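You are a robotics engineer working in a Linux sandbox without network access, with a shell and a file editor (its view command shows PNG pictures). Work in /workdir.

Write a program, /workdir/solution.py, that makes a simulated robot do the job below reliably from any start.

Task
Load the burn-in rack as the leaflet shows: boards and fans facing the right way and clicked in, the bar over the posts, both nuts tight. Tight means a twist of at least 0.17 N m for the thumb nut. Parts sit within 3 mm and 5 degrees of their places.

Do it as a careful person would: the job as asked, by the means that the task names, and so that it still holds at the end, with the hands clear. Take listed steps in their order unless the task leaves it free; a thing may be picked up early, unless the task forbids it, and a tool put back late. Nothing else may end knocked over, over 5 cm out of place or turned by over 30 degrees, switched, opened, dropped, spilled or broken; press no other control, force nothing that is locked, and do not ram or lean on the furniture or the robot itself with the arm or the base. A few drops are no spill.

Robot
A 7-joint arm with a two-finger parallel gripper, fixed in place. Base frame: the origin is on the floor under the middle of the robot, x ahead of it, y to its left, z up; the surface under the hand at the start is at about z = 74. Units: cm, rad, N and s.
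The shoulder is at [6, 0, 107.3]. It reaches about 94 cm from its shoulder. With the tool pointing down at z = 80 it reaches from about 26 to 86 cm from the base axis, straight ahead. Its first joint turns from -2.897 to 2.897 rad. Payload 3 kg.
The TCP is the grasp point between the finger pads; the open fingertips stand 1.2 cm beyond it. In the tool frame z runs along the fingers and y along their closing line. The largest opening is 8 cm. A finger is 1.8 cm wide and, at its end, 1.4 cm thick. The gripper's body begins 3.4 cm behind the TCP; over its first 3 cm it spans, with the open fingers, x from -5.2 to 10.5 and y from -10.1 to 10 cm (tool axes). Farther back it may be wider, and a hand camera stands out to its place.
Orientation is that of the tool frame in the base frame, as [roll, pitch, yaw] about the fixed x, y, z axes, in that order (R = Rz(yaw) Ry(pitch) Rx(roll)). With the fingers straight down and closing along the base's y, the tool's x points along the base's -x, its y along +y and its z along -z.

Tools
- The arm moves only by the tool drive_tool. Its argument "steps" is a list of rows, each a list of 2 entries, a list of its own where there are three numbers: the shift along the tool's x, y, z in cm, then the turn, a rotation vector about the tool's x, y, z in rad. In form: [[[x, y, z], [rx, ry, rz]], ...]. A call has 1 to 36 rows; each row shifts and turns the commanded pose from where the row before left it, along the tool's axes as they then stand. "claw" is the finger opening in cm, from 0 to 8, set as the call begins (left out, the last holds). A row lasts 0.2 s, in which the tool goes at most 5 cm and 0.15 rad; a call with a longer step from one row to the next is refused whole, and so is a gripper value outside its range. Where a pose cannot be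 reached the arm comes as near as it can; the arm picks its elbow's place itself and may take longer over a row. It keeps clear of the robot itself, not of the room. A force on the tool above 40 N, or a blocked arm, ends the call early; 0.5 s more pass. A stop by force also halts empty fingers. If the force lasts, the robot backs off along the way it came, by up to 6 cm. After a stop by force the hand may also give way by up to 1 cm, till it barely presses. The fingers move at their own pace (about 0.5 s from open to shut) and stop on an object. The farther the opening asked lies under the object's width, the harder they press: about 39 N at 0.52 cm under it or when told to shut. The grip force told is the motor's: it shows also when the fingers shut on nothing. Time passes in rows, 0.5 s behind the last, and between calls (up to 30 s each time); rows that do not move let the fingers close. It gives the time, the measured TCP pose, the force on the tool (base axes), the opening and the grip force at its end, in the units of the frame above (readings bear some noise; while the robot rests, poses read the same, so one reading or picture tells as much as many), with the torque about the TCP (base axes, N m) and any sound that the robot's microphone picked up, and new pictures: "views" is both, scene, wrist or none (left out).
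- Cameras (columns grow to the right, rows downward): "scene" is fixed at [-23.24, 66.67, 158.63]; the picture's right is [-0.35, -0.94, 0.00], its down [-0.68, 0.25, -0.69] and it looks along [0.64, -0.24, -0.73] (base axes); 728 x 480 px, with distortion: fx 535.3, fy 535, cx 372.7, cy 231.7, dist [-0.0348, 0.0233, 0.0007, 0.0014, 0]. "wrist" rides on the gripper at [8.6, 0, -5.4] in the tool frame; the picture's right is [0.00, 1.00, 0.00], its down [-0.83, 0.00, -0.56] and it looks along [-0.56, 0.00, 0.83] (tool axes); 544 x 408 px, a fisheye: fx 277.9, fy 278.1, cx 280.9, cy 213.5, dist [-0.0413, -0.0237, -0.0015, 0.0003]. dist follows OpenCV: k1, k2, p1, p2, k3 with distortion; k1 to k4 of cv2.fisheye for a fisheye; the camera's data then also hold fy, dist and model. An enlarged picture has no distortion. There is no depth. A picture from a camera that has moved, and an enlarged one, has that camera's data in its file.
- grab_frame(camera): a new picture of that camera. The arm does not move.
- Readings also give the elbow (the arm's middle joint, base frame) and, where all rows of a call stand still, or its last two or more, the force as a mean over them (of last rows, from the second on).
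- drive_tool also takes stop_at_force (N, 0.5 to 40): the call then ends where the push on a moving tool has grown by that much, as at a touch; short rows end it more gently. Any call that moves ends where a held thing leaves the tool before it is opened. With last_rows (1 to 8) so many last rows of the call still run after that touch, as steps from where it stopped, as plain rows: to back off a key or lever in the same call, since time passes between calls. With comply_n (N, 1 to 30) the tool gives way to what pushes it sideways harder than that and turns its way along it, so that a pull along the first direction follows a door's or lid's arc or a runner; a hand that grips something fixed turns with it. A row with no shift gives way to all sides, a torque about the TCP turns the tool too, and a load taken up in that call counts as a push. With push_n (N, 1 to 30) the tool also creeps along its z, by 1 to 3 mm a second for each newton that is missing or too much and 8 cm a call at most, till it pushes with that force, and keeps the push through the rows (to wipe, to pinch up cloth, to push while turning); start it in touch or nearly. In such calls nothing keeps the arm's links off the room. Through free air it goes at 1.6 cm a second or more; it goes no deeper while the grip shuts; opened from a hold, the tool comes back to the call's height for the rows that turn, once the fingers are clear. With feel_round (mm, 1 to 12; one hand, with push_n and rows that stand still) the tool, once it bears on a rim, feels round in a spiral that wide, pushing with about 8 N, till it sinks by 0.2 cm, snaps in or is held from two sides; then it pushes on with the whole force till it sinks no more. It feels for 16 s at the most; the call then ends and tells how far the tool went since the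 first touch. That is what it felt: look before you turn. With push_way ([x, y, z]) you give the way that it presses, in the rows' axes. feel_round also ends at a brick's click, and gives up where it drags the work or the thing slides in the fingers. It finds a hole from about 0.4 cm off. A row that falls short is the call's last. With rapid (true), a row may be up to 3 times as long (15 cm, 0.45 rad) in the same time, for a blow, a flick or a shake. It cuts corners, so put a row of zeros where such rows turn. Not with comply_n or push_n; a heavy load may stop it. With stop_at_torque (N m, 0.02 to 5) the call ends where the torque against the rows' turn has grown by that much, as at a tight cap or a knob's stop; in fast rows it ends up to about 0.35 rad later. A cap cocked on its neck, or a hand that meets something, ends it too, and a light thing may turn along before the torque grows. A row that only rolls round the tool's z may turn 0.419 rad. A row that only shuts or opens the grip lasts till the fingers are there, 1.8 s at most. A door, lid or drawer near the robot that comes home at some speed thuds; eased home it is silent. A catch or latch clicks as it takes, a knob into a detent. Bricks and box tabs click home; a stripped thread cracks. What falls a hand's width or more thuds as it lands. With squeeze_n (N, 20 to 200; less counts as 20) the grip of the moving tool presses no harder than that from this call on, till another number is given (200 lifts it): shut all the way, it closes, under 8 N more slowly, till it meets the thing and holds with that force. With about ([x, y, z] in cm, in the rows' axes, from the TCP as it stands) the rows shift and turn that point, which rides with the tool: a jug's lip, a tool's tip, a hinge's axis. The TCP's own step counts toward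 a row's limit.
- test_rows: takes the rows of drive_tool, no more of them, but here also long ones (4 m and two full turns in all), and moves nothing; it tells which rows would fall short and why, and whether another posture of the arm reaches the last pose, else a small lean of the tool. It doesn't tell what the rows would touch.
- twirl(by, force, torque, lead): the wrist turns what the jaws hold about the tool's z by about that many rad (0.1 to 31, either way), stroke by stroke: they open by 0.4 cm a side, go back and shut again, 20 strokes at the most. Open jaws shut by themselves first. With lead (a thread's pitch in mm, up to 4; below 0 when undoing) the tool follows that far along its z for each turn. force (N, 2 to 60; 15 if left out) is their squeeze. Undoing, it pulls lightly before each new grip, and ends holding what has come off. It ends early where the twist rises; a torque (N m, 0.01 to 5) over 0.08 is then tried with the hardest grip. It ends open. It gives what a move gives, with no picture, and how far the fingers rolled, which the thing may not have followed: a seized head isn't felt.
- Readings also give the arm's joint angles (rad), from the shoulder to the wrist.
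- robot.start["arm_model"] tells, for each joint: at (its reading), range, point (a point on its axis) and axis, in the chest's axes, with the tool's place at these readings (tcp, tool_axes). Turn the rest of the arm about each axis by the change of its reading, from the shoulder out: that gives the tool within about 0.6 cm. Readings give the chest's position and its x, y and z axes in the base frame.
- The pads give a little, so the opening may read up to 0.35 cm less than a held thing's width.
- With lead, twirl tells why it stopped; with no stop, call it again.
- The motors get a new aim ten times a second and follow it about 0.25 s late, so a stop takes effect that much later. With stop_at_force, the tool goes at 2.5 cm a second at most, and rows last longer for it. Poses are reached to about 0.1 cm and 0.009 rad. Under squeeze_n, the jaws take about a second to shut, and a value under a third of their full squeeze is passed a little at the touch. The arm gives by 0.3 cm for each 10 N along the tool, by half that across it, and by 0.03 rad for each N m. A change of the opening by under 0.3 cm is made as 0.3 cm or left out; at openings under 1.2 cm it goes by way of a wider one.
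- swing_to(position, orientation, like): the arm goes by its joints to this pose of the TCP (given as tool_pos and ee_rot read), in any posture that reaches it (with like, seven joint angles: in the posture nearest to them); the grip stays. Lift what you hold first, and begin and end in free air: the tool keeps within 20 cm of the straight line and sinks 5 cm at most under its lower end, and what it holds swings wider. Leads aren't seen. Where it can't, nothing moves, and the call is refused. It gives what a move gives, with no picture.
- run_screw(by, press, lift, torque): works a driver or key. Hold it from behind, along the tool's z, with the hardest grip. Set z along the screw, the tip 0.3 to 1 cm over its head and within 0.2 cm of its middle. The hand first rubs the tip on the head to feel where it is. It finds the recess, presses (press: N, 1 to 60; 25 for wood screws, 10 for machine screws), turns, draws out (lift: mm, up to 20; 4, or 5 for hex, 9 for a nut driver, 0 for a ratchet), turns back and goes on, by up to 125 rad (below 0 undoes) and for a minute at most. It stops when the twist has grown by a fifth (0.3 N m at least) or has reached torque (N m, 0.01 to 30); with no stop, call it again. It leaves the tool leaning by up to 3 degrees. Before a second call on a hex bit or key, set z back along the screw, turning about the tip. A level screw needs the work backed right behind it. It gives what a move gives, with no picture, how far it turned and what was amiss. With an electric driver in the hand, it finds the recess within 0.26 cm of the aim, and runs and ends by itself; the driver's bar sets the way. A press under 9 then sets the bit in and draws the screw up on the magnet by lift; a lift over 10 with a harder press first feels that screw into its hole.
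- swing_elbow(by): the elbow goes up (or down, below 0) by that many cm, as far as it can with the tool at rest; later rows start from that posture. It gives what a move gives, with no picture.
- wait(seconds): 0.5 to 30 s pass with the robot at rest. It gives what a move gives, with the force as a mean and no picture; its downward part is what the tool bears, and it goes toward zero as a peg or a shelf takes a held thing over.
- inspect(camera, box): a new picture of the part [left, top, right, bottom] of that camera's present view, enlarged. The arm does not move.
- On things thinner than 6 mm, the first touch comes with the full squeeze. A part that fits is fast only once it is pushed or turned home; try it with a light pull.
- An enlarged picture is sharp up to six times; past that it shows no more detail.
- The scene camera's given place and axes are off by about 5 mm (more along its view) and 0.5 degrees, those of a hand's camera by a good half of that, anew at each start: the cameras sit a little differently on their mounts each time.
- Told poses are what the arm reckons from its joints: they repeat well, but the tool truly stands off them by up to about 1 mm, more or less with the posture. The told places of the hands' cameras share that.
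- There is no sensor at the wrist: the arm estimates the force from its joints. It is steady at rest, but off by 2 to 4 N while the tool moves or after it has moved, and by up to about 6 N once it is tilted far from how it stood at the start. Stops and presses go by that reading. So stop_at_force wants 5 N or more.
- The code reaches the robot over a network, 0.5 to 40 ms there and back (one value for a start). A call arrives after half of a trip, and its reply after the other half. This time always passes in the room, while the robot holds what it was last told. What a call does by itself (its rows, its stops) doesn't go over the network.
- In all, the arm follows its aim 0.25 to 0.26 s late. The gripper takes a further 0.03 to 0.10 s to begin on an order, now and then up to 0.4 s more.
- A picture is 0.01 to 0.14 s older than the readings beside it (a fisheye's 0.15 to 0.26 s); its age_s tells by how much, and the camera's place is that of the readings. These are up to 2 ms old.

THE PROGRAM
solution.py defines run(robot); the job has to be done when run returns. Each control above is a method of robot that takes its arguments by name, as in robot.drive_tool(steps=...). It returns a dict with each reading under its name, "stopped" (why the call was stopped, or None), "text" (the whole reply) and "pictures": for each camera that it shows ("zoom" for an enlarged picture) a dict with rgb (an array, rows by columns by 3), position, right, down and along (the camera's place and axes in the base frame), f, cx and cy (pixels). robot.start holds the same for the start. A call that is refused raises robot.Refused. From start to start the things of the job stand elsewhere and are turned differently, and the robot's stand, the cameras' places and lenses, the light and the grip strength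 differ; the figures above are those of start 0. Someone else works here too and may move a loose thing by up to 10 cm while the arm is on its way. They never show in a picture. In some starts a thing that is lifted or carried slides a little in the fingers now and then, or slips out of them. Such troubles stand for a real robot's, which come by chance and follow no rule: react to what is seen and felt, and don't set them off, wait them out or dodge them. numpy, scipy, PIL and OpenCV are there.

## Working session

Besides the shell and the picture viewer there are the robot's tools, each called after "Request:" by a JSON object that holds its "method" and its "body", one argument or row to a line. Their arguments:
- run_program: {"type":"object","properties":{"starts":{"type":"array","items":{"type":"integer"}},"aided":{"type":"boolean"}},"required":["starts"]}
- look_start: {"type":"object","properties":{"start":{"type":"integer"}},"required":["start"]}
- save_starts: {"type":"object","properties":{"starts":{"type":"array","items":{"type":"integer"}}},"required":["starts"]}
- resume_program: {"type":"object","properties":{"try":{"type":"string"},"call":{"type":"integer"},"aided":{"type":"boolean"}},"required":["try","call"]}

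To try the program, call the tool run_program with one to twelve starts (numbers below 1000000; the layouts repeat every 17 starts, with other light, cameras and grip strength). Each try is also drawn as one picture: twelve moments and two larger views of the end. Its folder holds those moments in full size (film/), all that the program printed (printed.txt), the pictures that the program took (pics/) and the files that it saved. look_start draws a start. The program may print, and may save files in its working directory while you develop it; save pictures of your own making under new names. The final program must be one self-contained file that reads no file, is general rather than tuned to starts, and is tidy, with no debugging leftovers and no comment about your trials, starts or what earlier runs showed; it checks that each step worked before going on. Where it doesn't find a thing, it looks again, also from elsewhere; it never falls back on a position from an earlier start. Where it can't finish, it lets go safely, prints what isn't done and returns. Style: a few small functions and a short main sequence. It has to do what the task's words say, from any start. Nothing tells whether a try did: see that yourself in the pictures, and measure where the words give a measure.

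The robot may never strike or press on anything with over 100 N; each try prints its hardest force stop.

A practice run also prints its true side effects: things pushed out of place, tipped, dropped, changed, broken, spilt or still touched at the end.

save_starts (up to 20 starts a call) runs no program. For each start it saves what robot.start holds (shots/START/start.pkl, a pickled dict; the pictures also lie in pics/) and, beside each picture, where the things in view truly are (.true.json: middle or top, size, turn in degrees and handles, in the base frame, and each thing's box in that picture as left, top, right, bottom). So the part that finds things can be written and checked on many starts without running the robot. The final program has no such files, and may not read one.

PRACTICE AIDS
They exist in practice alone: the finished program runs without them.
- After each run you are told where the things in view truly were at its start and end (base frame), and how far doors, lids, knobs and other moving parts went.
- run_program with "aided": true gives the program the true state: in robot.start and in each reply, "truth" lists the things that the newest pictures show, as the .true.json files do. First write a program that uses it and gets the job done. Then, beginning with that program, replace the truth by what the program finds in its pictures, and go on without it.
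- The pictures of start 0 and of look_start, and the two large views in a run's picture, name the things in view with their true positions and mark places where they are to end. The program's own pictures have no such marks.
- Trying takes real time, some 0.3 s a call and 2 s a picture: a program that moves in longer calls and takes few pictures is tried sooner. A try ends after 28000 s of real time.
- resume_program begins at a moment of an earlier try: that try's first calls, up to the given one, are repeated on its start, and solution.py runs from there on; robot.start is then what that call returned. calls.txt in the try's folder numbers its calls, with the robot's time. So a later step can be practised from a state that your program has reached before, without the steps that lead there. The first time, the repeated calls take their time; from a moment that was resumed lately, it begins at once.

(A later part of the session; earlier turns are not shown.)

Request:
{"method": "run_program", "body": {
  "starts": [155,163,164,165,166,167,168,169,170,171,172]
}}

```text
start 155: the program ran to its end; ended at 2571 s after 1138 calls; force stops 0; side effects: none; picture: runs/043_start155/film.png
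truly, at the start (base frame, cm): card guide middle [73.4, 28.2, 76.1], turned 116.0 degrees; spacer sleeve middle [54.7, 20.3, 78.2], turned -49.0 degrees; card guide middle [51.2, 10.3, 76.1], turned 150.0 degrees; spacer sleeve middle [64.5, 8.9, 78.2], turned -49.0 degrees; hold-down bar middle [36.1, 31.7, 76.8], turned -53.0 degrees; burn-in board middle [15.7, 51.3, 79.4], turned -123.0 degrees; burn-in board middle [17.6, 54.0, 79.4], turned -123.0 degrees; burn-in board middle [19.4, 56.8, 79.4], turned -123.0 degrees; burn-in board middle [21.2, 59.5, 79.4], turned -123.0 degrees; burn-in board middle [23.0, 62.3, 79.4], turned -123.0 degrees; burn-in board middle [24.8, 65.1, 79.4], turned -123.0 degrees; cooling fan middle [62.0, 23.0, 78.2], turned -49.0 degrees; thumb nut middle [58.7, 18.4, 75.5], turned 150.0 degrees; cooling fan middle [68.3, 15.8, 78.2], turned -49.0 degrees; thumb nut middle [60.4, 13.3, 75.5], turned 7.0 degrees
truly, at the end (base frame, cm): card guide middle [38.2, 38.2, 77.5], turned 135.0 degrees; spacer sleeve middle [33.1, 50.8, 78.8], turned -8.0 degrees; card guide middle [42.9, 42.8, 77.5], turned -45.0 degrees; spacer sleeve middle [50.9, 33.2, 78.8], turned 52.0 degrees; hold-down bar middle [42.1, 42.0, 85.1], turned 135.0 degrees; burn-in board middle [35.6, 45.4, 80.8], turned -45.0 degrees; burn-in board middle [37.8, 43.3, 80.8], turned -45.0 degrees; burn-in board middle [39.9, 41.1, 80.8], turned -45.0 degrees; burn-in board middle [42.0, 39.0, 80.8], turned -45.0 degrees; burn-in board middle [44.1, 36.9, 80.8], turned -45.0 degrees; burn-in board middle [46.3, 34.8, 80.8], turned -45.0 degrees; cooling fan middle [42.4, 48.3, 78.8], turned -45.0 degrees; thumb nut middle [33.2, 50.8, 83.8], turned 157.0 degrees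; cooling fan middle [48.3, 42.3, 78.8], turned -45.0 degrees; thumb nut middle [50.8, 33.2, 83.8], turned 16.0 degrees; leaflet middle [55.6, 64.9, 87.3], turned -65.0 degrees
Setback with a fan: a part has slipped out of the fingers.
Setback with a fan: a part has slipped out of the fingers.
A nut is tight, at 0.30 N m.
A nut is tight, at 0.28 N m.
The rack is loaded.

start 163: the program ran to its end; ended at 2193 s after 995 calls; force stops 0; side effects: none; picture: runs/043_start163/film.png
truly, at the start (base frame, cm): card guide middle [44.6, 6.4, 76.1], turned 128.0 degrees; spacer sleeve middle [62.9, 12.6, 78.2], turned -47.0 degrees; card guide middle [63.2, 0.5, 76.1], turned 150.0 degrees; spacer sleeve middle [73.1, 1.7, 78.2], turned -47.0 degrees; hold-down bar middle [38.6, 21.8, 76.8], turned 133.0 degrees; burn-in board middle [15.9, 44.2, 79.4], turned -169.0 degrees; burn-in board middle [19.2, 44.8, 79.4], turned -169.0 degrees; burn-in board middle [22.4, 45.5, 79.4], turned -169.0 degrees; burn-in board middle [25.6, 46.1, 79.4], turned -169.0 degrees; burn-in board middle [28.9, 46.8, 79.4], turned -169.0 degrees; burn-in board middle [32.1, 47.4, 79.4], turned -169.0 degrees; cooling fan middle [70.0, 15.6, 78.2], turned -47.0 degrees; thumb nut middle [66.2, 9.0, 75.5], turned -47.0 degrees; cooling fan middle [76.6, 8.6, 78.2], turned -47.0 degrees; thumb nut middle [69.8, 5.3, 75.5], turned -47.0 degrees
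truly, at the end (base frame, cm): card guide middle [41.7, 27.6, 77.5], turned 135.0 degrees; spacer sleeve middle [54.3, 22.5, 78.8], turned -180.0 degrees; card guide middle [46.4, 32.2, 77.5], turned -45.0 degrees; spacer sleeve middle [36.7, 40.2, 78.8], turned 19.0 degrees; hold-down bar middle [45.6, 31.3, 85.1], turned -45.0 degrees; burn-in board middle [39.2, 34.8, 80.8], turned -45.0 degrees; burn-in board middle [41.3, 32.7, 80.8], turned -45.0 degrees; burn-in board middle [43.4, 30.5, 80.8], turned -45.0 degrees; burn-in board middle [45.5, 28.4, 80.8], turned -45.0 degrees; burn-in board middle [47.7, 26.3, 80.8], turned -45.0 degrees; burn-in board middle [49.8, 24.2, 80.8], turned -45.0 degrees; cooling fan middle [51.8, 31.7, 78.8], turned -45.0 degrees; thumb nut middle [54.4, 22.5, 83.8], turned -39.0 degrees; cooling fan middle [45.9, 37.7, 78.8], turned -45.0 degrees; thumb nut middle [36.7, 40.2, 83.8], turned -43.0 degrees; leaflet middle [62.2, 46.1, 87.3], turned -40.0 degrees
Setback with a sleeve: a part has slipped out of the fingers.
A nut is tight, at 0.30 N m.
A nut is tight, at 0.20 N m.
The rack is loaded.

start 164: the program ran to its end; ended at 2120 s after 981 calls; force stops 0; side effects: none; picture: runs/043_start164/film.png
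truly, at the start (base frame, cm): card guide middle [57.5, 1.7, 76.1], turned -48.0 degrees; spacer sleeve middle [69.6, 20.1, 78.2], turned -52.0 degrees; card guide middle [63.4, 8.5, 76.1], turned 113.0 degrees; spacer sleeve middle [78.9, 8.3, 78.2], turned -52.0 degrees; hold-down bar middle [38.9, 23.6, 76.8], turned -53.0 degrees; burn-in board middle [30.8, 47.3, 79.4], turned -131.0 degrees; burn-in board middle [32.9, 49.8, 79.4], turned -131.0 degrees; burn-in board middle [35.1, 52.3, 79.4], turned -131.0 degrees; burn-in board middle [37.2, 54.8, 79.4], turned -131.0 degrees; burn-in board middle [39.4, 57.3, 79.4], turned -131.0 degrees; burn-in board middle [41.5, 59.8, 79.4], turned -131.0 degrees; cooling fan middle [77.0, 22.5, 78.2], turned -52.0 degrees; thumb nut middle [72.7, 16.2, 75.5], turned -52.0 degrees; cooling fan middle [83.0, 14.9, 78.2], turned -52.0 degrees; thumb nut middle [75.9, 12.1, 75.5], turned -52.0 degrees
truly, at the end (base frame, cm): card guide middle [49.9, 35.8, 77.5], turned -45.0 degrees; spacer sleeve middle [57.9, 26.1, 78.8], turned -101.0 degrees; card guide middle [45.3, 31.1, 77.5], turned 135.0 degrees; spacer sleeve middle [40.2, 43.7, 78.8], turned 13.0 degrees; hold-down bar middle [49.1, 34.9, 85.1], turned 135.0 degrees; burn-in board middle [42.7, 38.3, 80.8], turned -45.0 degrees; burn-in board middle [44.8, 36.2, 80.8], turned -45.0 degrees; burn-in board middle [46.9, 34.1, 80.8], turned -45.0 degrees; burn-in board middle [49.1, 32.0, 80.8], turned -45.0 degrees; burn-in board middle [51.2, 29.8, 80.8], turned -45.0 degrees; burn-in board middle [53.3, 27.7, 80.8], turned -45.0 degrees; cooling fan middle [55.4, 35.3, 78.8], turned -45.0 degrees; thumb nut middle [57.9, 26.1, 83.8], turned -45.0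 degrees; cooling fan middle [49.4, 41.2, 78.8], turned -45.0 degrees; thumb nut middle [40.2, 43.8, 83.8], turned 1.0 degrees; leaflet middle [66.1, 60.7, 87.3], turned -39.0 degrees
Setback with a guide: a part has slipped out of the fingers.
A nut is tight, at 0.34 N m.
A nut is tight, at 0.41 N m.
The rack is loaded.

start 165: the program ran to its end; ended at 2156 s after 1012 calls; force stops 0; side effects: none; picture: runs/043_start165/film.png
truly, at the start (base frame, cm): card guide middle [53.9, -28.9, 76.1], turned -33.0 degrees; spacer sleeve middle [68.4, -16.5, 78.2], turned -74.0 degrees; card guide middle [58.6, -7.4, 76.1], turned -77.0 degrees; spacer sleeve middle [72.6, -31.0, 78.2], turned -74.0 degrees; hold-down bar middle [52.2, -5.5, 76.8], turned -93.0 degrees; burn-in board middle [63.2, 26.6, 79.4], turned 172.0 degrees; burn-in board middle [66.5, 26.1, 79.4], turned 172.0 degrees; burn-in board middle [69.7, 25.7, 79.4], turned 172.0 degrees; burn-in board middle [73.0, 25.2, 79.4], turned 172.0 degrees; burn-in board middle [76.3, 24.7, 79.4], turned 172.0 degrees; burn-in board middle [79.5, 24.2, 79.4], turned 172.0 degrees; cooling fan middle [76.2, -17.1, 78.2], turned -74.0 degrees; thumb nut middle [71.3, -22.1, 75.5], turned -112.0 degrees; cooling fan middle [78.8, -26.3, 78.2], turned -74.0 degrees; thumb nut middle [68.3, -36.3, 74.7], turned -37.0 degrees
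truly, at the end (base frame, cm): card guide middle [70.6, 5.0, 77.5], turned -90.0 degrees; spacer sleeve middle [69.4, 17.5, 78.8], turned -31.0 degrees; card guide middle [64.0, 5.0, 77.5], turned 90.0 degrees; spacer sleeve middle [69.4, -7.5, 78.8], turned 25.0 degrees; hold-down bar middle [69.4, 5.0, 85.1], turned -90.0 degrees; burn-in board middle [67.3, 11.9, 80.8], turned -90.0 degrees; burn-in board middle [67.3, 8.9, 80.8], turned -90.0 degrees; burn-in board middle [67.3, 5.9, 80.8], turned -90.0 degrees; burn-in board middle [67.3, 2.9, 80.8], turned -90.0 degrees; burn-in board middle [67.3, -0.1, 80.8], turned -90.0 degrees; burn-in board middle [67.3, -3.1, 80.8], turned -90.0 degrees; cooling fan middle [74.1, 0.8, 78.8], turned -90.0 degrees; thumb nut middle [69.4, -7.5, 83.8], turned -116.0 degrees; cooling fan middle [74.1, 9.2, 78.8], turned -90.0 degrees; thumb nut middle [69.4, 17.5, 83.8], turned -12.0 degrees; leaflet middle [97.3, 10.7, 87.3], turned -86.0 degrees
Setback with a board: a part has slipped out of the fingers.
A nut is tight, at 0.27 N m.
A nut is tight, at 0.26 N m.
The rack is loaded.

start 166: the program ran to its end; ended at 2169 s after 1023 calls; force stops 0; side effects: none; picture: runs/043_start166/film.png
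truly, at the start (base frame, cm): card guide middle [63.4, 4.8, 76.1], turned -45.0 degrees; spacer sleeve middle [75.5, 25.1, 78.2], turned -37.0 degrees; card guide middle [72.9, 15.0, 76.1], turned -38.0 degrees; spacer sleeve middle [87.5, 16.1, 78.2], turned -37.0 degrees; hold-down bar middle [48.7, 31.9, 76.8], turned -57.0 degrees; burn-in board middle [34.4, 56.5, 79.4], turned -109.0 degrees; burn-in board middle [35.5, 59.7, 79.4], turned -109.0 degrees; burn-in board middle [36.5, 62.8, 79.4], turned -109.0 degrees; burn-in board middle [37.6, 65.9, 79.4], turned -109.0 degrees; burn-in board middle [38.6, 69.0, 79.4], turned -109.0 degrees; burn-in board middle [39.7, 72.2, 79.4], turned -109.0 degrees; cooling fan middle [82.0, 29.3, 78.2], turned -37.0 degrees; thumb nut middle [68.8, 28.2, 74.7], turned 62.0 degrees; cooling fan middle [89.7, 23.6, 78.2], turned -37.0 degrees; thumb nut middle [83.6, 19.1, 75.5], turned -37.0 degrees
truly, at the end (base frame, cm): card guide middle [57.0, 42.8, 77.5], turned -45.0 degrees; spacer sleeve middle [47.3, 50.8, 78.8], turned 18.0 degrees; card guide middle [52.3, 38.2, 77.5], turned 135.0 degrees; spacer sleeve middle [65.0, 33.2, 78.8], turned 73.0 degrees; hold-down bar middle [56.2, 42.0, 85.1], turned 135.0 degrees; burn-in board middle [49.8, 45.4, 80.8], turned -45.0 degrees; burn-in board middle [51.9, 43.3, 80.8], turned -45.0 degrees; burn-in board middle [54.0, 41.2, 80.8], turned -45.0 degrees; burn-in board middle [56.1, 39.0, 80.8], turned -45.0 degrees; burn-in board middle [58.3, 36.9, 80.8], turned -45.0 degrees; burn-in board middle [60.4, 34.8, 80.8], turned -45.0 degrees; cooling fan middle [62.4, 42.4, 78.8], turned -45.0 degrees; thumb nut middle [65.0, 33.2, 83.8], turned 48.0 degrees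; cooling fan middle [56.5, 48.3, 78.8], turned -45.0 degrees; thumb nut middle [47.3, 50.8, 83.8], turned -29.0 degrees; leaflet middle [83.3, 54.5, 87.3], turned -49.0 degrees
A nut is tight, at 0.30 N m.
A nut is tight, at 0.24 N m.
The rack is loaded.

start 167: the program ran to its end; ended at 2607 s after 1213 calls; force stops 0; side effects: none; picture: runs/043_start167/film.png
truly, at the start (base frame, cm): card guide middle [75.6, 18.6, 76.1], turned 128.0 degrees; spacer sleeve middle [72.1, 32.1, 78.2], turned -45.0 degrees; card guide middle [58.8, 23.2, 76.1], turned 138.0 degrees; spacer sleeve middle [82.8, 21.5, 78.2], turned -45.0 degrees; hold-down bar middle [30.8, 38.8, 76.8], turned -50.0 degrees; burn-in board middle [29.4, 55.7, 79.4], turned -105.0 degrees; burn-in board middle [30.2, 58.9, 79.4], turned -105.0 degrees; burn-in board middle [31.1, 62.1, 79.4], turned -105.0 degrees; burn-in board middle [31.9, 65.3, 79.4], turned -105.0 degrees; burn-in board middle [32.8, 68.5, 79.4], turned -105.0 degrees; burn-in board middle [33.6, 71.7, 79.4], turned -105.0 degrees; cooling fan middle [79.2, 35.4, 78.2], turned -45.0 degrees; thumb nut middle [75.6, 28.6, 75.5], turned -45.0 degrees; cooling fan middle [86.0, 28.6, 78.2], turned -45.0 degrees; thumb nut middle [85.8, 19.9, 74.9], turned -54.0 degrees; board holder middle [31.6, 64.2, 74.7], turned -15.0 degrees
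truly, at the end (base frame, cm): card guide middle [48.8, 41.7, 77.5], turned 135.0 degrees; spacer sleeve middle [61.5, 36.7, 78.8], turned 50.0 degrees; card guide middle [53.4, 46.4, 77.5], turned -45.0 degrees; spacer sleeve middle [43.8, 54.4, 78.8], turned 9.0 degrees; hold-down bar middle [52.6, 45.6, 85.1], turned -45.0 degrees; burn-in board middle [46.2, 48.9, 80.8], turned -45.0 degrees; burn-in board middle [48.4, 46.8, 80.8], turned -45.0 degrees; burn-in board middle [50.5, 44.7, 80.8], turned -45.0 degrees; burn-in board middle [52.6, 42.6, 80.8], turned -45.0 degrees; burn-in board middle [54.7, 40.4, 80.8], turned -45.0 degrees; burn-in board middle [56.9, 38.3, 80.8], turned -45.0 degrees; cooling fan middle [58.9, 45.9, 78.8], turned -45.0 degrees; thumb nut middle [61.4, 36.7, 83.8], turned -24.0 degrees; cooling fan middle [53.0, 51.8, 78.8], turned -45.0 degrees; thumb nut middle [43.8, 54.4, 83.8], turned -139.0 degrees; leaflet middle [82.5, 56.8, 87.3], turned -48.0 degrees
Setback with a fan: the fan does not lie in the fingers as it should.
Setback with a sleeve: a part has slipped out of the fingers.
A nut is tight, at 0.44 N m.
Setback with a nut: a part has slipped out of the fingers.
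Setback with a nut: a part has slipped out of the fingers.
A nut is tight, at 0.27 N m.
The rack is loaded.

start 168: the program ran to its end; ended at 2241 s after 1024 calls; force stops 0; side effects: none; picture: runs/043_start168/film.png
truly, at the start (base frame, cm): card guide middle [52.3, 16.9, 76.1], turned 149.0 degrees; spacer sleeve middle [65.2, 33.5, 78.2], turned -55.0 degrees; card guide middle [55.1, 24.1, 76.1], turned -58.0 degrees; spacer sleeve middle [73.8, 21.2, 78.2], turned -55.0 degrees; hold-down bar middle [38.2, 42.1, 76.8], turned -38.0 degrees; burn-in board middle [20.4, 61.9, 79.4], turned -141.0 degrees; burn-in board middle [23.0, 64.0, 79.4], turned -141.0 degrees; burn-in board middle [25.6, 66.1, 79.4], turned -141.0 degrees; burn-in board middle [28.1, 68.1, 79.4], turned -141.0 degrees; burn-in board middle [30.7, 70.2, 79.4], turned -141.0 degrees; burn-in board middle [33.3, 72.3, 79.4], turned -141.0 degrees; cooling fan middle [70.5, 42.3, 75.8], turned -134.0 degrees; thumb nut middle [60.4, 37.3, 75.0], turned -111.0 degrees; cooling fan middle [78.2, 27.6, 78.2], turned -55.0 degrees; thumb nut middle [71.0, 25.2, 75.5], turned -55.0 degrees
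truly, at the end (base frame, cm): card guide middle [49.9, 49.9, 77.5], turned -45.0 degrees; spacer sleeve middle [40.2, 57.9, 78.8], turned -52.0 degrees; card guide middle [45.3, 45.3, 77.5], turned 135.0 degrees; spacer sleeve middle [58.0, 40.2, 78.8], turned 47.0 degrees; hold-down bar middle [49.1, 49.1, 85.1], turned 135.0 degrees; burn-in board middle [42.7, 52.5, 80.8], turned -45.0 degrees; burn-in board middle [44.8, 50.4, 80.8], turned -45.0 degrees; burn-in board middle [46.9, 48.2, 80.8], turned -45.0 degrees; burn-in board middle [49.1, 46.1, 80.8], turned -45.0 degrees; burn-in board middle [51.2, 44.0, 80.8], turned -45.0 degrees; burn-in board middle [53.3, 41.9, 80.8], turned -45.0 degrees; cooling fan middle [49.4, 55.4, 78.8], turned -45.0 degrees; thumb nut middle [57.9, 40.2, 83.8], turned 1.0 degrees; cooling fan middle [55.4, 49.4, 78.8], turned -45.0 degrees; thumb nut middle [40.2, 57.9, 83.8], turned -43.0 degrees; leaflet middle [58.3, 76.5, 87.3], turned -58.0 degrees
A nut is tight, at 0.22 N m.
A nut is tight, at 0.30 N m.
The rack is loaded.

start 169: the program ran to its end; ended at 2238 s after 1019 calls; force stops 2, the hardest at 45 N; side effects: none; picture: runs/043_start169/film.png
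truly, at the start (base frame, cm): card guide middle [56.0, 16.8, 76.1], turned 138.0 degrees; spacer sleeve middle [59.3, 35.4, 78.2], turned -53.0 degrees; card guide middle [59.3, 20.9, 76.1], turned -41.0 degrees; spacer sleeve middle [68.4, 23.4, 78.2], turned -53.0 degrees; hold-down bar middle [33.3, 36.3, 76.8], turned -40.0 degrees; burn-in board middle [14.9, 71.7, 79.4], turned -166.0 degrees; burn-in board middle [18.1, 72.5, 79.4], turned -166.0 degrees; burn-in board middle [21.3, 73.3, 79.4], turned -166.0 degrees; burn-in board middle [24.5, 74.1, 79.4], turned -166.0 degrees; burn-in board middle [27.7, 74.9, 79.4], turned -166.0 degrees; burn-in board middle [30.9, 75.7, 79.4], turned -166.0 degrees; cooling fan middle [60.3, 55.3, 75.2], turned -116.0 degrees; thumb nut middle [62.6, 36.5, 75.5], turned -64.0 degrees; cooling fan middle [72.6, 30.0, 78.2], turned -53.0 degrees; thumb nut middle [65.4, 27.3, 75.5], turned -53.0 degrees; board holder middle [23.3, 73.8, 74.7], turned -76.0 degrees
truly, at the end (base frame, cm): card guide middle [46.4, 53.4, 77.5], turned -45.0 degrees; spacer sleeve middle [36.8, 61.5, 78.8], turned -30.0 degrees; card guide middle [41.8, 48.8, 77.5], turned 135.0 degrees; spacer sleeve middle [54.4, 43.8, 78.8], turned 13.0 degrees; hold-down bar middle [45.6, 52.6, 85.1], turned -45.0 degrees; burn-in board middle [39.2, 56.0, 80.8], turned -45.0 degrees; burn-in board middle [41.3, 53.9, 80.8], turned -45.0 degrees; burn-in board middle [43.4, 51.8, 80.8], turned -45.0 degrees; burn-in board middle [45.5, 49.6, 80.8], turned -45.0 degrees; burn-in board middle [47.7, 47.5, 80.8], turned -45.0 degrees; burn-in board middle [49.8, 45.4, 80.8], turned -45.0 degrees; cooling fan middle [45.9, 58.9, 78.8], turned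 -45.0 degrees; thumb nut middle [54.4, 43.8, 83.8], turned 3.0 degrees; cooling fan middle [51.8, 53.0, 78.8], turned -45.0 degrees; thumb nut middle [36.7, 61.4, 83.8], turned -45.0 degrees; leaflet middle [71.0, 70.7, 87.3], turned -49.0 degrees
A nut is tight, at 0.30 N m.
A nut is tight, at 0.27 N m.
The rack is loaded.

start 170: the program ran to its end; ended at 2409 s after 1097 calls; force stops 0; side effects: none; picture: runs/043_start170/film.png
truly, at the start (base frame, cm): card guide middle [58.5, 14.9, 76.1], turned -45.0 degrees; spacer sleeve middle [58.1, 37.1, 78.2], turned -45.0 degrees; card guide middle [59.9, 22.2, 76.1], turned 131.0 degrees; spacer sleeve middle [68.7, 26.5, 78.2], turned -45.0 degrees; hold-down bar middle [36.9, 44.2, 76.8], turned -49.0 degrees; burn-in board middle [18.5, 71.6, 79.4], turned -160.0 degrees; burn-in board middle [21.6, 72.8, 79.4], turned -160.0 degrees; burn-in board middle [24.7, 73.9, 79.4], turned -160.0 degrees; burn-in board middle [27.8, 75.0, 79.4], turned -160.0 degrees; burn-in board middle [30.9, 76.2, 79.4], turned -160.0 degrees; burn-in board middle [34.0, 77.3, 79.4], turned -160.0 degrees; cooling fan middle [65.1, 40.4, 78.2], turned -45.0 degrees; thumb nut middle [63.5, 34.4, 75.5], turned 62.0 degrees; cooling fan middle [72.0, 33.6, 78.2], turned -45.0 degrees; thumb nut middle [82.7, 28.8, 74.7], turned -121.0 degrees; fittings holder middle [65.9, 34.3, 75.1], turned -45.0 degrees
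truly, at the end (base frame, cm): card guide middle [46.4, 53.4, 77.5], turned -45.0 degrees; spacer sleeve middle [36.8, 61.5, 78.8], turned -46.0 degrees; card guide middle [41.7, 48.8, 77.5], turned 135.0 degrees; hold-down bar middle [45.5, 52.7, 85.1], turned 135.0 degrees; burn-in board middle [39.2, 56.0, 80.8], turned -45.0 degrees; burn-in board middle [41.3, 53.9, 80.8], turned -45.0 degrees; burn-in board middle [43.4, 51.8, 80.8], turned -45.0 degrees; burn-in board middle [45.5, 49.6, 80.8], turned -45.0 degrees; burn-in board middle [47.7, 47.5, 80.8], turned -45.0 degrees; burn-in board middle [49.8, 45.4, 80.8], turned -45.0 degrees; cooling fan middle [51.8, 53.0, 78.8], turned -45.0 degrees; thumb nut middle [54.4, 43.8, 83.8], turned 73.0 degrees; cooling fan middle [45.9, 58.9, 78.8], turned -45.0 degrees; thumb nut middle [36.7, 61.4, 83.8], turned -43.0 degrees; board holder middle [26.8, 74.7, 74.7], turned -70.0 degrees; leaflet middle [69.7, 61.4, 87.3], turned -55.0 degrees
Setback with a board: a part has slipped out of the fingers.
A nut is tight, at 0.32 N m.
A nut is tight, at 0.36 N m.
The rack is loaded.

start 171: the program ran to its end; ended at 1899 s after 921 calls; force stops 0; side effects: none; picture: runs/043_start171/film.png
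truly, at the start (base frame, cm): card guide middle [52.8, 21.1, 76.1], turned -59.0 degrees; spacer sleeve middle [55.2, 31.0, 78.2], turned -44.0 degrees; card guide middle [59.8, 44.3, 76.1], turned 43.0 degrees; spacer sleeve middle [66.0, 20.5, 78.2], turned -44.0 degrees; hold-down bar middle [29.6, 34.4, 76.8], turned -36.0 degrees; burn-in board middle [12.5, 53.0, 79.4], turned -123.0 degrees; burn-in board middle [14.3, 55.8, 79.4], turned -123.0 degrees; burn-in board middle [16.1, 58.5, 79.4], turned -123.0 degrees; burn-in board middle [17.9, 61.3, 79.4], turned -123.0 degrees; burn-in board middle [19.8, 64.0, 79.4], turned -123.0 degrees; burn-in board middle [21.6, 66.8, 79.4], turned -123.0 degrees; cooling fan middle [62.3, 34.3, 78.2], turned -44.0 degrees; thumb nut middle [58.7, 27.6, 75.5], turned -44.0 degrees; cooling fan middle [69.1, 27.6, 78.2], turned -44.0 degrees; thumb nut middle [74.6, 34.5, 74.7], turned 135.0 degrees
truly, at the end (base frame, cm): card guide middle [42.9, 49.9, 77.5], turned -45.0 degrees; spacer sleeve middle [50.9, 40.2, 78.8], turned 49.0 degrees; card guide middle [38.2, 45.2, 77.5], turned 135.0 degrees; spacer sleeve middle [33.2, 57.9, 78.8], turned 14.0 degrees; hold-down bar middle [42.0, 49.1, 85.1], turned -45.0 degrees; burn-in board middle [35.6, 52.5, 80.8], turned -45.0 degrees; burn-in board middle [37.8, 50.3, 80.8], turned -45.0 degrees; burn-in board middle [39.9, 48.2, 80.8], turned -45.0 degrees; burn-in board middle [42.0, 46.1, 80.8], turned -45.0 degrees; burn-in board middle [44.1, 44.0, 80.8], turned -45.0 degrees; burn-in board middle [46.2, 41.9, 80.8], turned -45.0 degrees; cooling fan middle [48.3, 49.4, 78.8], turned -45.0 degrees; thumb nut middle [50.8, 40.2, 83.8], turned -32.0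 degrees; cooling fan middle [42.4, 55.4, 78.8], turned -45.0 degrees; thumb nut middle [33.2, 57.9, 83.8], turned -165.0 degrees; leaflet middle [53.8, 77.5, 87.3], turned -55.0 degrees
A nut is tight, at 0.47 N m.
A nut is tight, at 0.40 N m.
The rack is loaded.

start 172: the program ran to its end; ended at 1983 s after 943 calls; force stops 0; side effects: none; picture: runs/043_start172/film.png
truly, at the start (base frame, cm): card guide middle [73.4, 28.2, 76.1], turned 116.0 degrees; spacer sleeve middle [54.7, 20.3, 78.2], turned -49.0 degrees; card guide middle [51.2, 10.3, 76.1], turned 150.0 degrees; spacer sleeve middle [64.5, 8.9, 78.2], turned -49.0 degrees; hold-down bar middle [36.1, 31.7, 76.8], turned -53.0 degrees; burn-in board middle [15.7, 51.3, 79.4], turned -123.0 degrees; burn-in board middle [17.6, 54.0, 79.4], turned -123.0 degrees; burn-in board middle [19.4, 56.8, 79.4], turned -123.0 degrees; burn-in board middle [21.2, 59.5, 79.4], turned -123.0 degrees; burn-in board middle [23.0, 62.3, 79.4], turned -123.0 degrees; burn-in board middle [24.8, 65.1, 79.4], turned -123.0 degrees; cooling fan middle [62.0, 23.0, 78.2], turned -49.0 degrees; thumb nut middle [58.7, 18.4, 75.5], turned 150.0 degrees; cooling fan middle [68.3, 15.8, 78.2], turned -49.0 degrees; thumb nut middle [60.4, 13.3, 75.5], turned 7.0 degrees; fittings holder middle [62.2, 16.9, 75.1], turned -49.0 degrees
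truly, at the end (base frame, cm): card guide middle [38.2, 38.2, 77.5], turned 135.0 degrees; spacer sleeve middle [33.2, 50.9, 78.8], turned -16.0 degrees; card guide middle [42.8, 42.8, 77.5], turned -45.0 degrees; hold-down bar middle [42.1, 42.0, 85.1], turned 135.0 degrees; burn-in board middle [35.6, 45.4, 80.8], turned -45.0 degrees; burn-in board middle [37.8, 43.3, 80.8], turned -45.0 degrees; burn-in board middle [39.9, 41.1, 80.8], turned -45.0 degrees; burn-in board middle [42.0, 39.0, 80.8], turned -45.0 degrees; burn-in board middle [44.1, 36.9, 80.8], turned -45.0 degrees; burn-in board middle [46.3, 34.8, 80.8], turned -45.0 degrees; cooling fan middle [48.3, 42.3, 78.8], turned -45.0 degrees; thumb nut middle [50.8, 33.2, 83.8], turned 155.0 degrees; cooling fan middle [42.4, 48.3, 78.8], turned -45.0 degrees; thumb nut middle [33.2, 50.8, 83.8], turned 12.0 degrees; board holder middle [20.5, 58.6, 74.7], turned -33.0 degrees; leaflet middle [55.6, 64.9, 87.3], turned -65.0 degrees
A nut is tight, at 0.33 N m.
A nut is tight, at 0.42 N m.
The rack is loaded.
```

```bash
cd /workdir && python - <<'E'
import cv2,glob,numpy as np
ims=[]
for s in [155]+list(range(163,173)):
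    fs=sorted(glob.glob(f'runs/043_start{s}/pics/*_zoom.png'),key=lambda f:int(f.split('/')[-1].split('_')[0]))
    for f in ([fs[-2]] if s not in (170,) else [fs[-1],fs[-3]]):
        im=cv2.resize(cv2.imread(f),(480,480)); cv2.putText(im,f'{s} '+f.split('/')[-1],(4,18),0,0.6,(255,0,255),2); ims.append(im)
cv2.imwrite('v/end43.png',np.vstack([np.hstack(ims[i:i+4]) for i in range(0,12,4)]))
ims=[]
for s in (170,172):
    fs=sorted(glob.glob(f'runs/043_start{s}/pics/*_zoom.png'),key=lambda f:int(f.split('/')[-1].split('_')[0]))
    ims.append(np.hstack([cv2.resize(cv2.imread(f),(600,600)) for f in fs[-3:]]))
cv2.imwrite('v/end43b.png',np.vstack(ims))
E
grep -viE "^[0-9]+ [0-9.]+ s (drive_tool|inspect|swing_elbow|twirl|grab_frame|swing_to)$" runs/043_start169/calls.txt | head; grep -n twirl runs/043_start169/calls.txt; md5sum solution.py runs/043_start169/solution.py
```

```text
890:890 1746.1 s twirl
892:892 1784.5 s twirl
894:894 1821.8 s twirl
896:896 1859.9 s twirl
898:898 1888.4 s twirl
974:974 2035.0 s twirl
976:976 2072.2 s twirl
980:980 2112.2 s twirl
982:982 2150.2 s twirl
984:984 2185.7 s twirl
439026ec50ab104e62dbcd1e277efb93  solution.py
439026ec50ab104e62dbcd1e277efb93  runs/043_start169/solution.py
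```

View /workdir/v/end43.png

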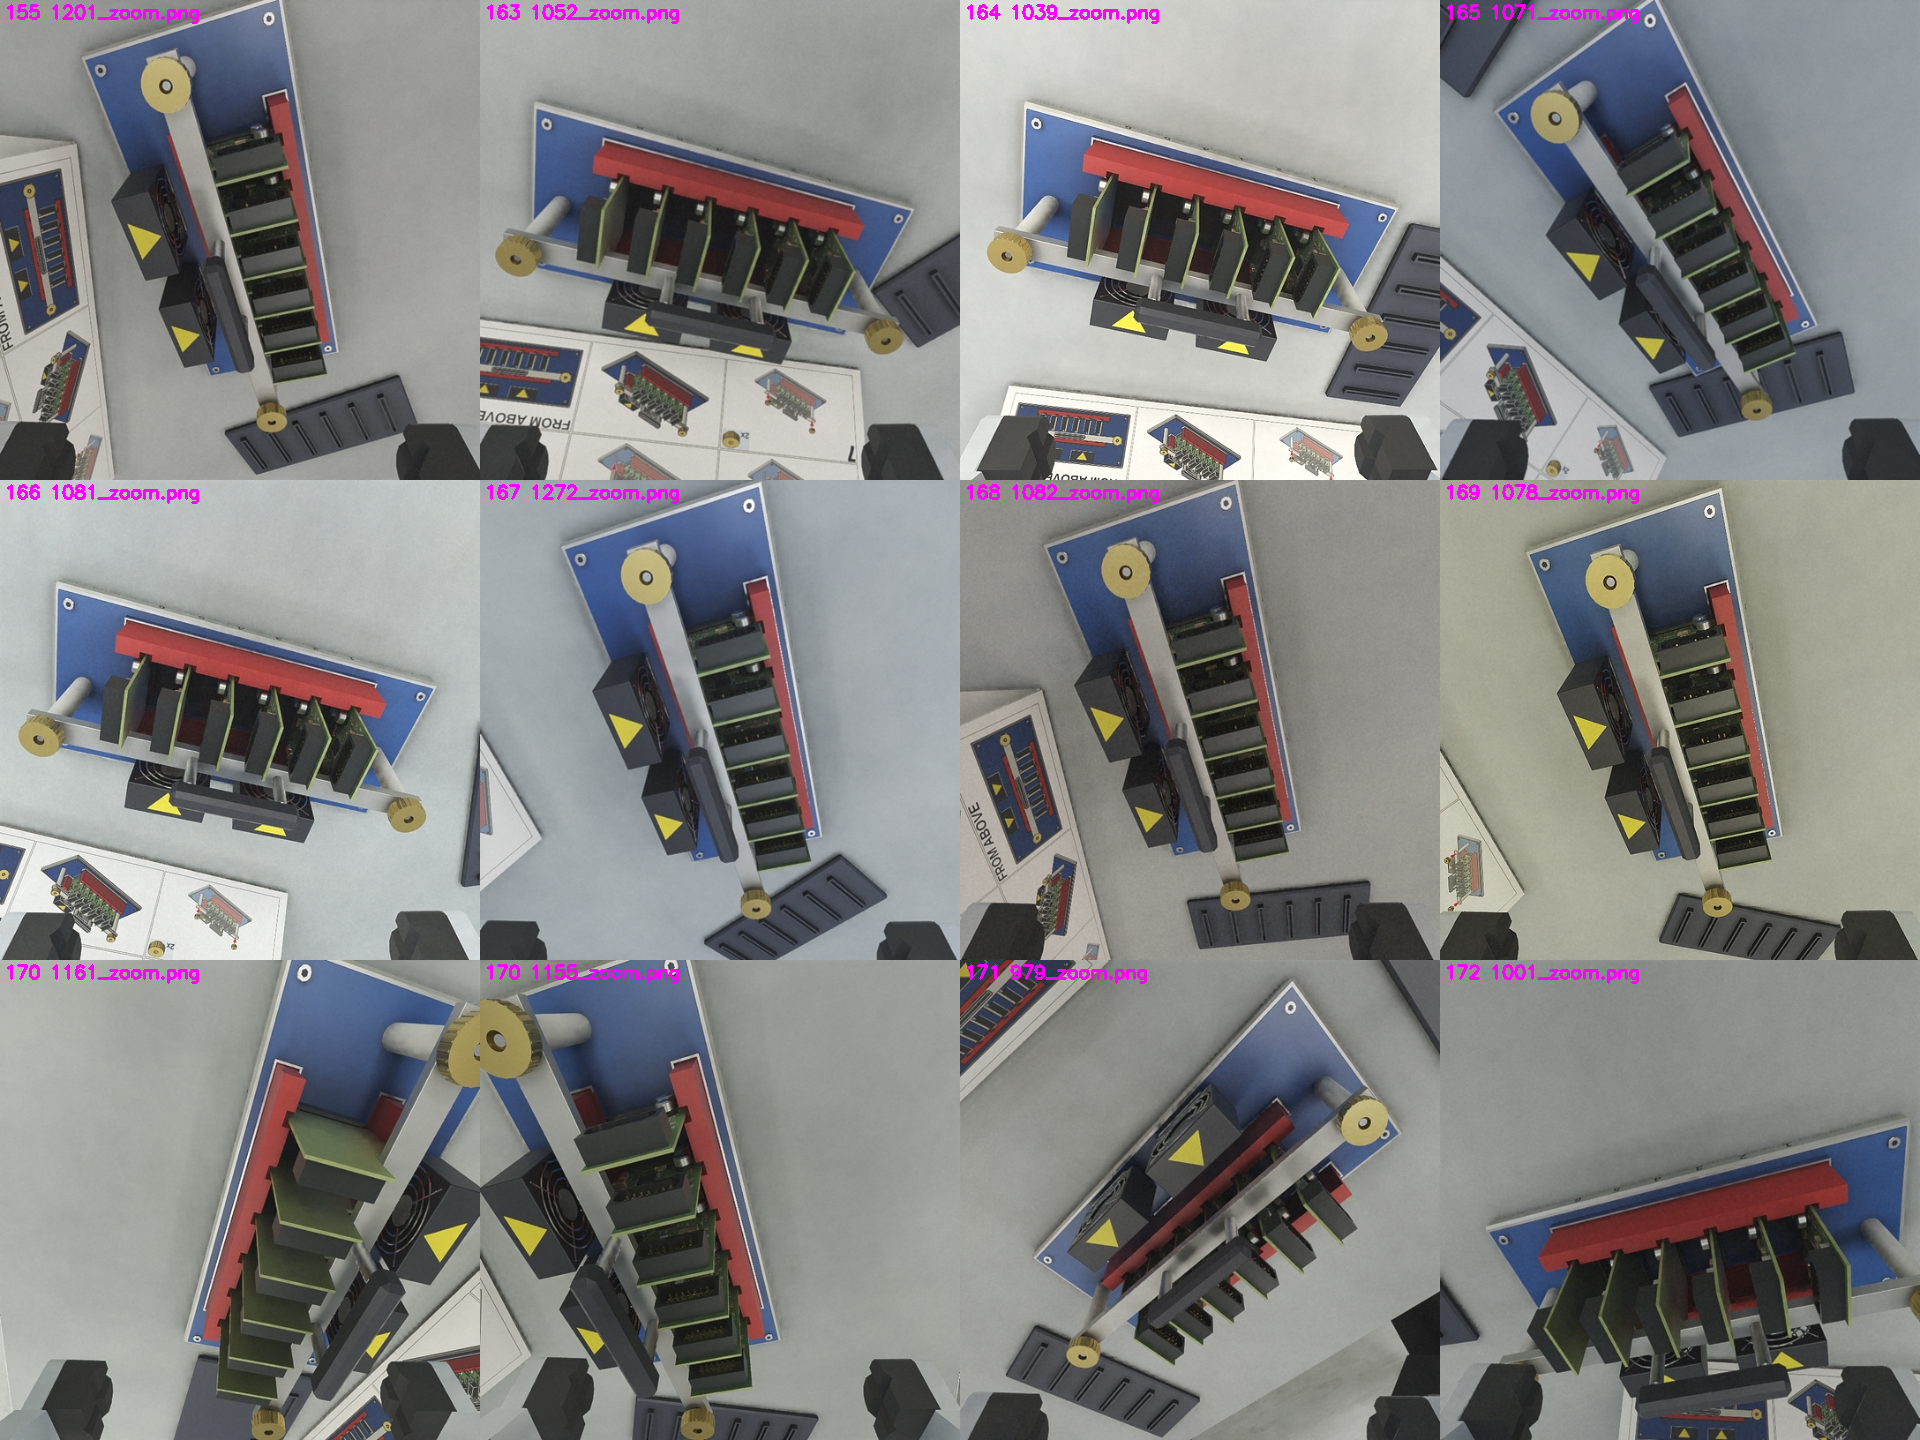

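View /workdir/v/end43b.png

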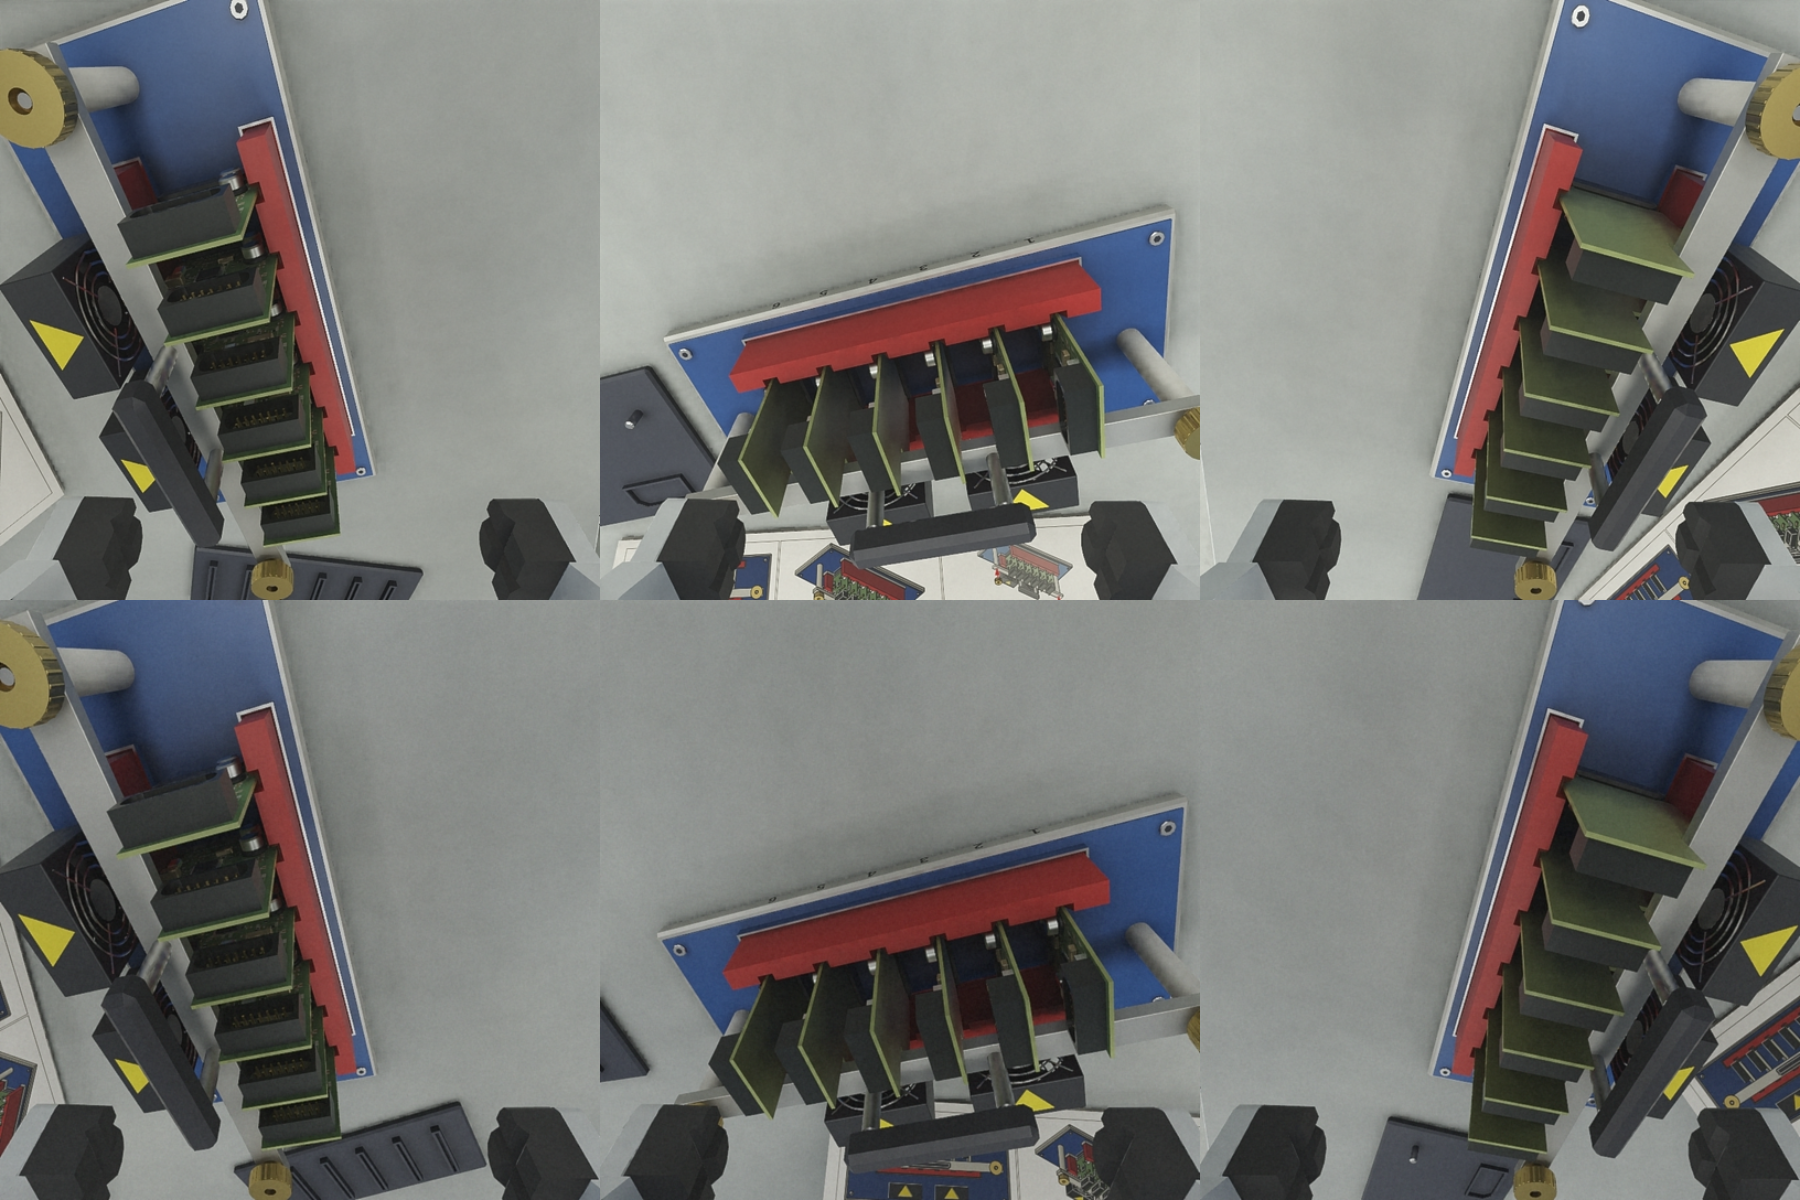

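View /workdir/runs/043_start169/film.png

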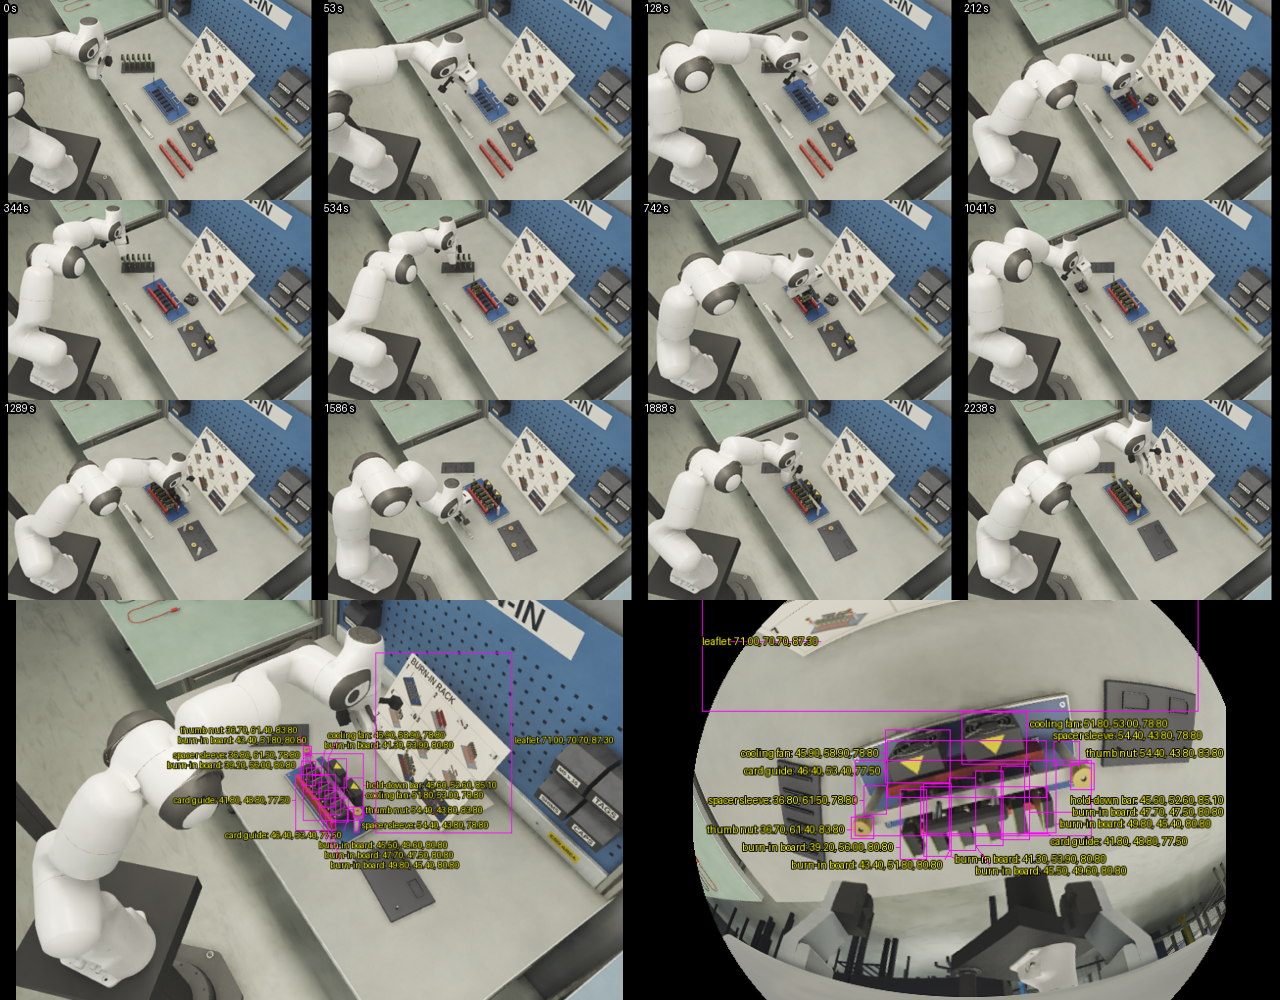

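```bash
cd /workdir && sed -n 972,990p runs/043_start169/calls.txt; cat > solution.py <<'E'
def run(robot):
    print(robot.start["text"])
    robot.grab_frame(camera="wrist")
E
```

```text
972 2006.5 s drive_tool
973 2006.6 s inspect
974 2035.0 s twirl
975 2036.1 s drive_tool
976 2072.2 s twirl
977 2073.3 s drive_tool
978 2074.4 s drive_tool
979 2075.5 s drive_tool
980 2112.2 s twirl
981 2113.3 s drive_tool
982 2150.2 s twirl
983 2151.4 s drive_tool
984 2185.7 s twirl
985 2186.9 s drive_tool
986 2188.0 s drive_tool
987 2188.9 s drive_tool
988 2189.9 s drive_tool
989 2190.8 s drive_tool
990 2191.7 s drive_tool
```

Request:
{"method": "resume_program", "body": {
  "try": "043_start169",
  "call": 977,
  "aided": true
}}

```text
start 169: the program ran to its end; ended at 2073 s after 1 calls; force stops 2, the hardest at 45 N; side effects: none; picture: runs/044_start169/film.png
truly, at the start (base frame, cm): card guide middle [56.0, 16.8, 76.1], turned 138.0 degrees; spacer sleeve middle [59.3, 35.4, 78.2], turned -53.0 degrees; card guide middle [59.3, 20.9, 76.1], turned -41.0 degrees; spacer sleeve middle [68.4, 23.4, 78.2], turned -53.0 degrees; hold-down bar middle [33.3, 36.3, 76.8], turned -40.0 degrees; burn-in board middle [14.9, 71.7, 79.4], turned -166.0 degrees; burn-in board middle [18.1, 72.5, 79.4], turned -166.0 degrees; burn-in board middle [21.3, 73.3, 79.4], turned -166.0 degrees; burn-in board middle [24.5, 74.1, 79.4], turned -166.0 degrees; burn-in board middle [27.7, 74.9, 79.4], turned -166.0 degrees; burn-in board middle [30.9, 75.7, 79.4], turned -166.0 degrees; cooling fan middle [60.3, 55.3, 75.2], turned -116.0 degrees; thumb nut middle [62.6, 36.5, 75.5], turned -64.0 degrees; cooling fan middle [72.6, 30.0, 78.2], turned -53.0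 degrees; thumb nut middle [65.4, 27.3, 75.5], turned -53.0 degrees; board holder middle [23.3, 73.8, 74.7], turned -76.0 degrees
truly, at the end (base frame, cm): card guide middle [41.8, 48.8, 77.5], turned 135.0 degrees; spacer sleeve middle [54.4, 43.8, 78.8], turned 13.0 degrees; hold-down bar middle [45.6, 52.6, 85.1], turned -45.0 degrees; burn-in board middle [39.2, 56.0, 80.8], turned -45.0 degrees; burn-in board middle [41.3, 53.9, 80.8], turned -45.0 degrees; burn-in board middle [43.4, 51.8, 80.8], turned -45.0 degrees; burn-in board middle [45.5, 49.6, 80.8], turned -45.0 degrees; burn-in board middle [47.7, 47.5, 80.8], turned -45.0 degrees; burn-in board middle [49.8, 45.4, 80.8], turned -45.0 degrees; cooling fan middle [45.9, 58.9, 78.8], turned -45.0 degrees; thumb nut middle [54.4, 43.8, 84.1], turned 85.0 degrees; cooling fan middle [51.8, 53.0, 78.8], turned -45.0 degrees; fittings holder middle [66.7, 31.5, 75.1], turned -53.0 degrees; leaflet middle [71.0, 70.7, 87.3], turned -49.0 degrees; board holder middle [23.3, 73.6, 74.7], turned -77.0 degrees
time_s: 2073.3
tool_pos: [54.28, 43.74, 85.07]
ee_rot: [-3.138, 0.001, 2.66]
force: [-1.8, 3.4, -1.2]
mean force: [-2.03, 3.39, -1.03]
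moment: [-0.29, -0.18, 0.05]
opening: 3.48
gripper_force: 0.1
joint angles: [0.754, 0.597, -0.019, 1.812, 0.012, 0.737, 1.211]
elbow: [24.01, 16.69, 128.81]
joints allow a turn about the tool's z of: [1.396, -5.411]
chest position: [-0.0, -0.01, 107.29]
chest axes: [[1.0, 0.0, 0.0], [0.0, 1.0, 0.0], [0.0, 0.0, 1.0]]
stops so far: 2, the hardest at 45 N
```

```bash
cd /workdir && cp /tmp/final_candidate2.py solution.py && md5sum solution.py runs/043_start169/solution.py
```

```text
439026ec50ab104e62dbcd1e277efb93  solution.py
439026ec50ab104e62dbcd1e277efb93  runs/043_start169/solution.py
```

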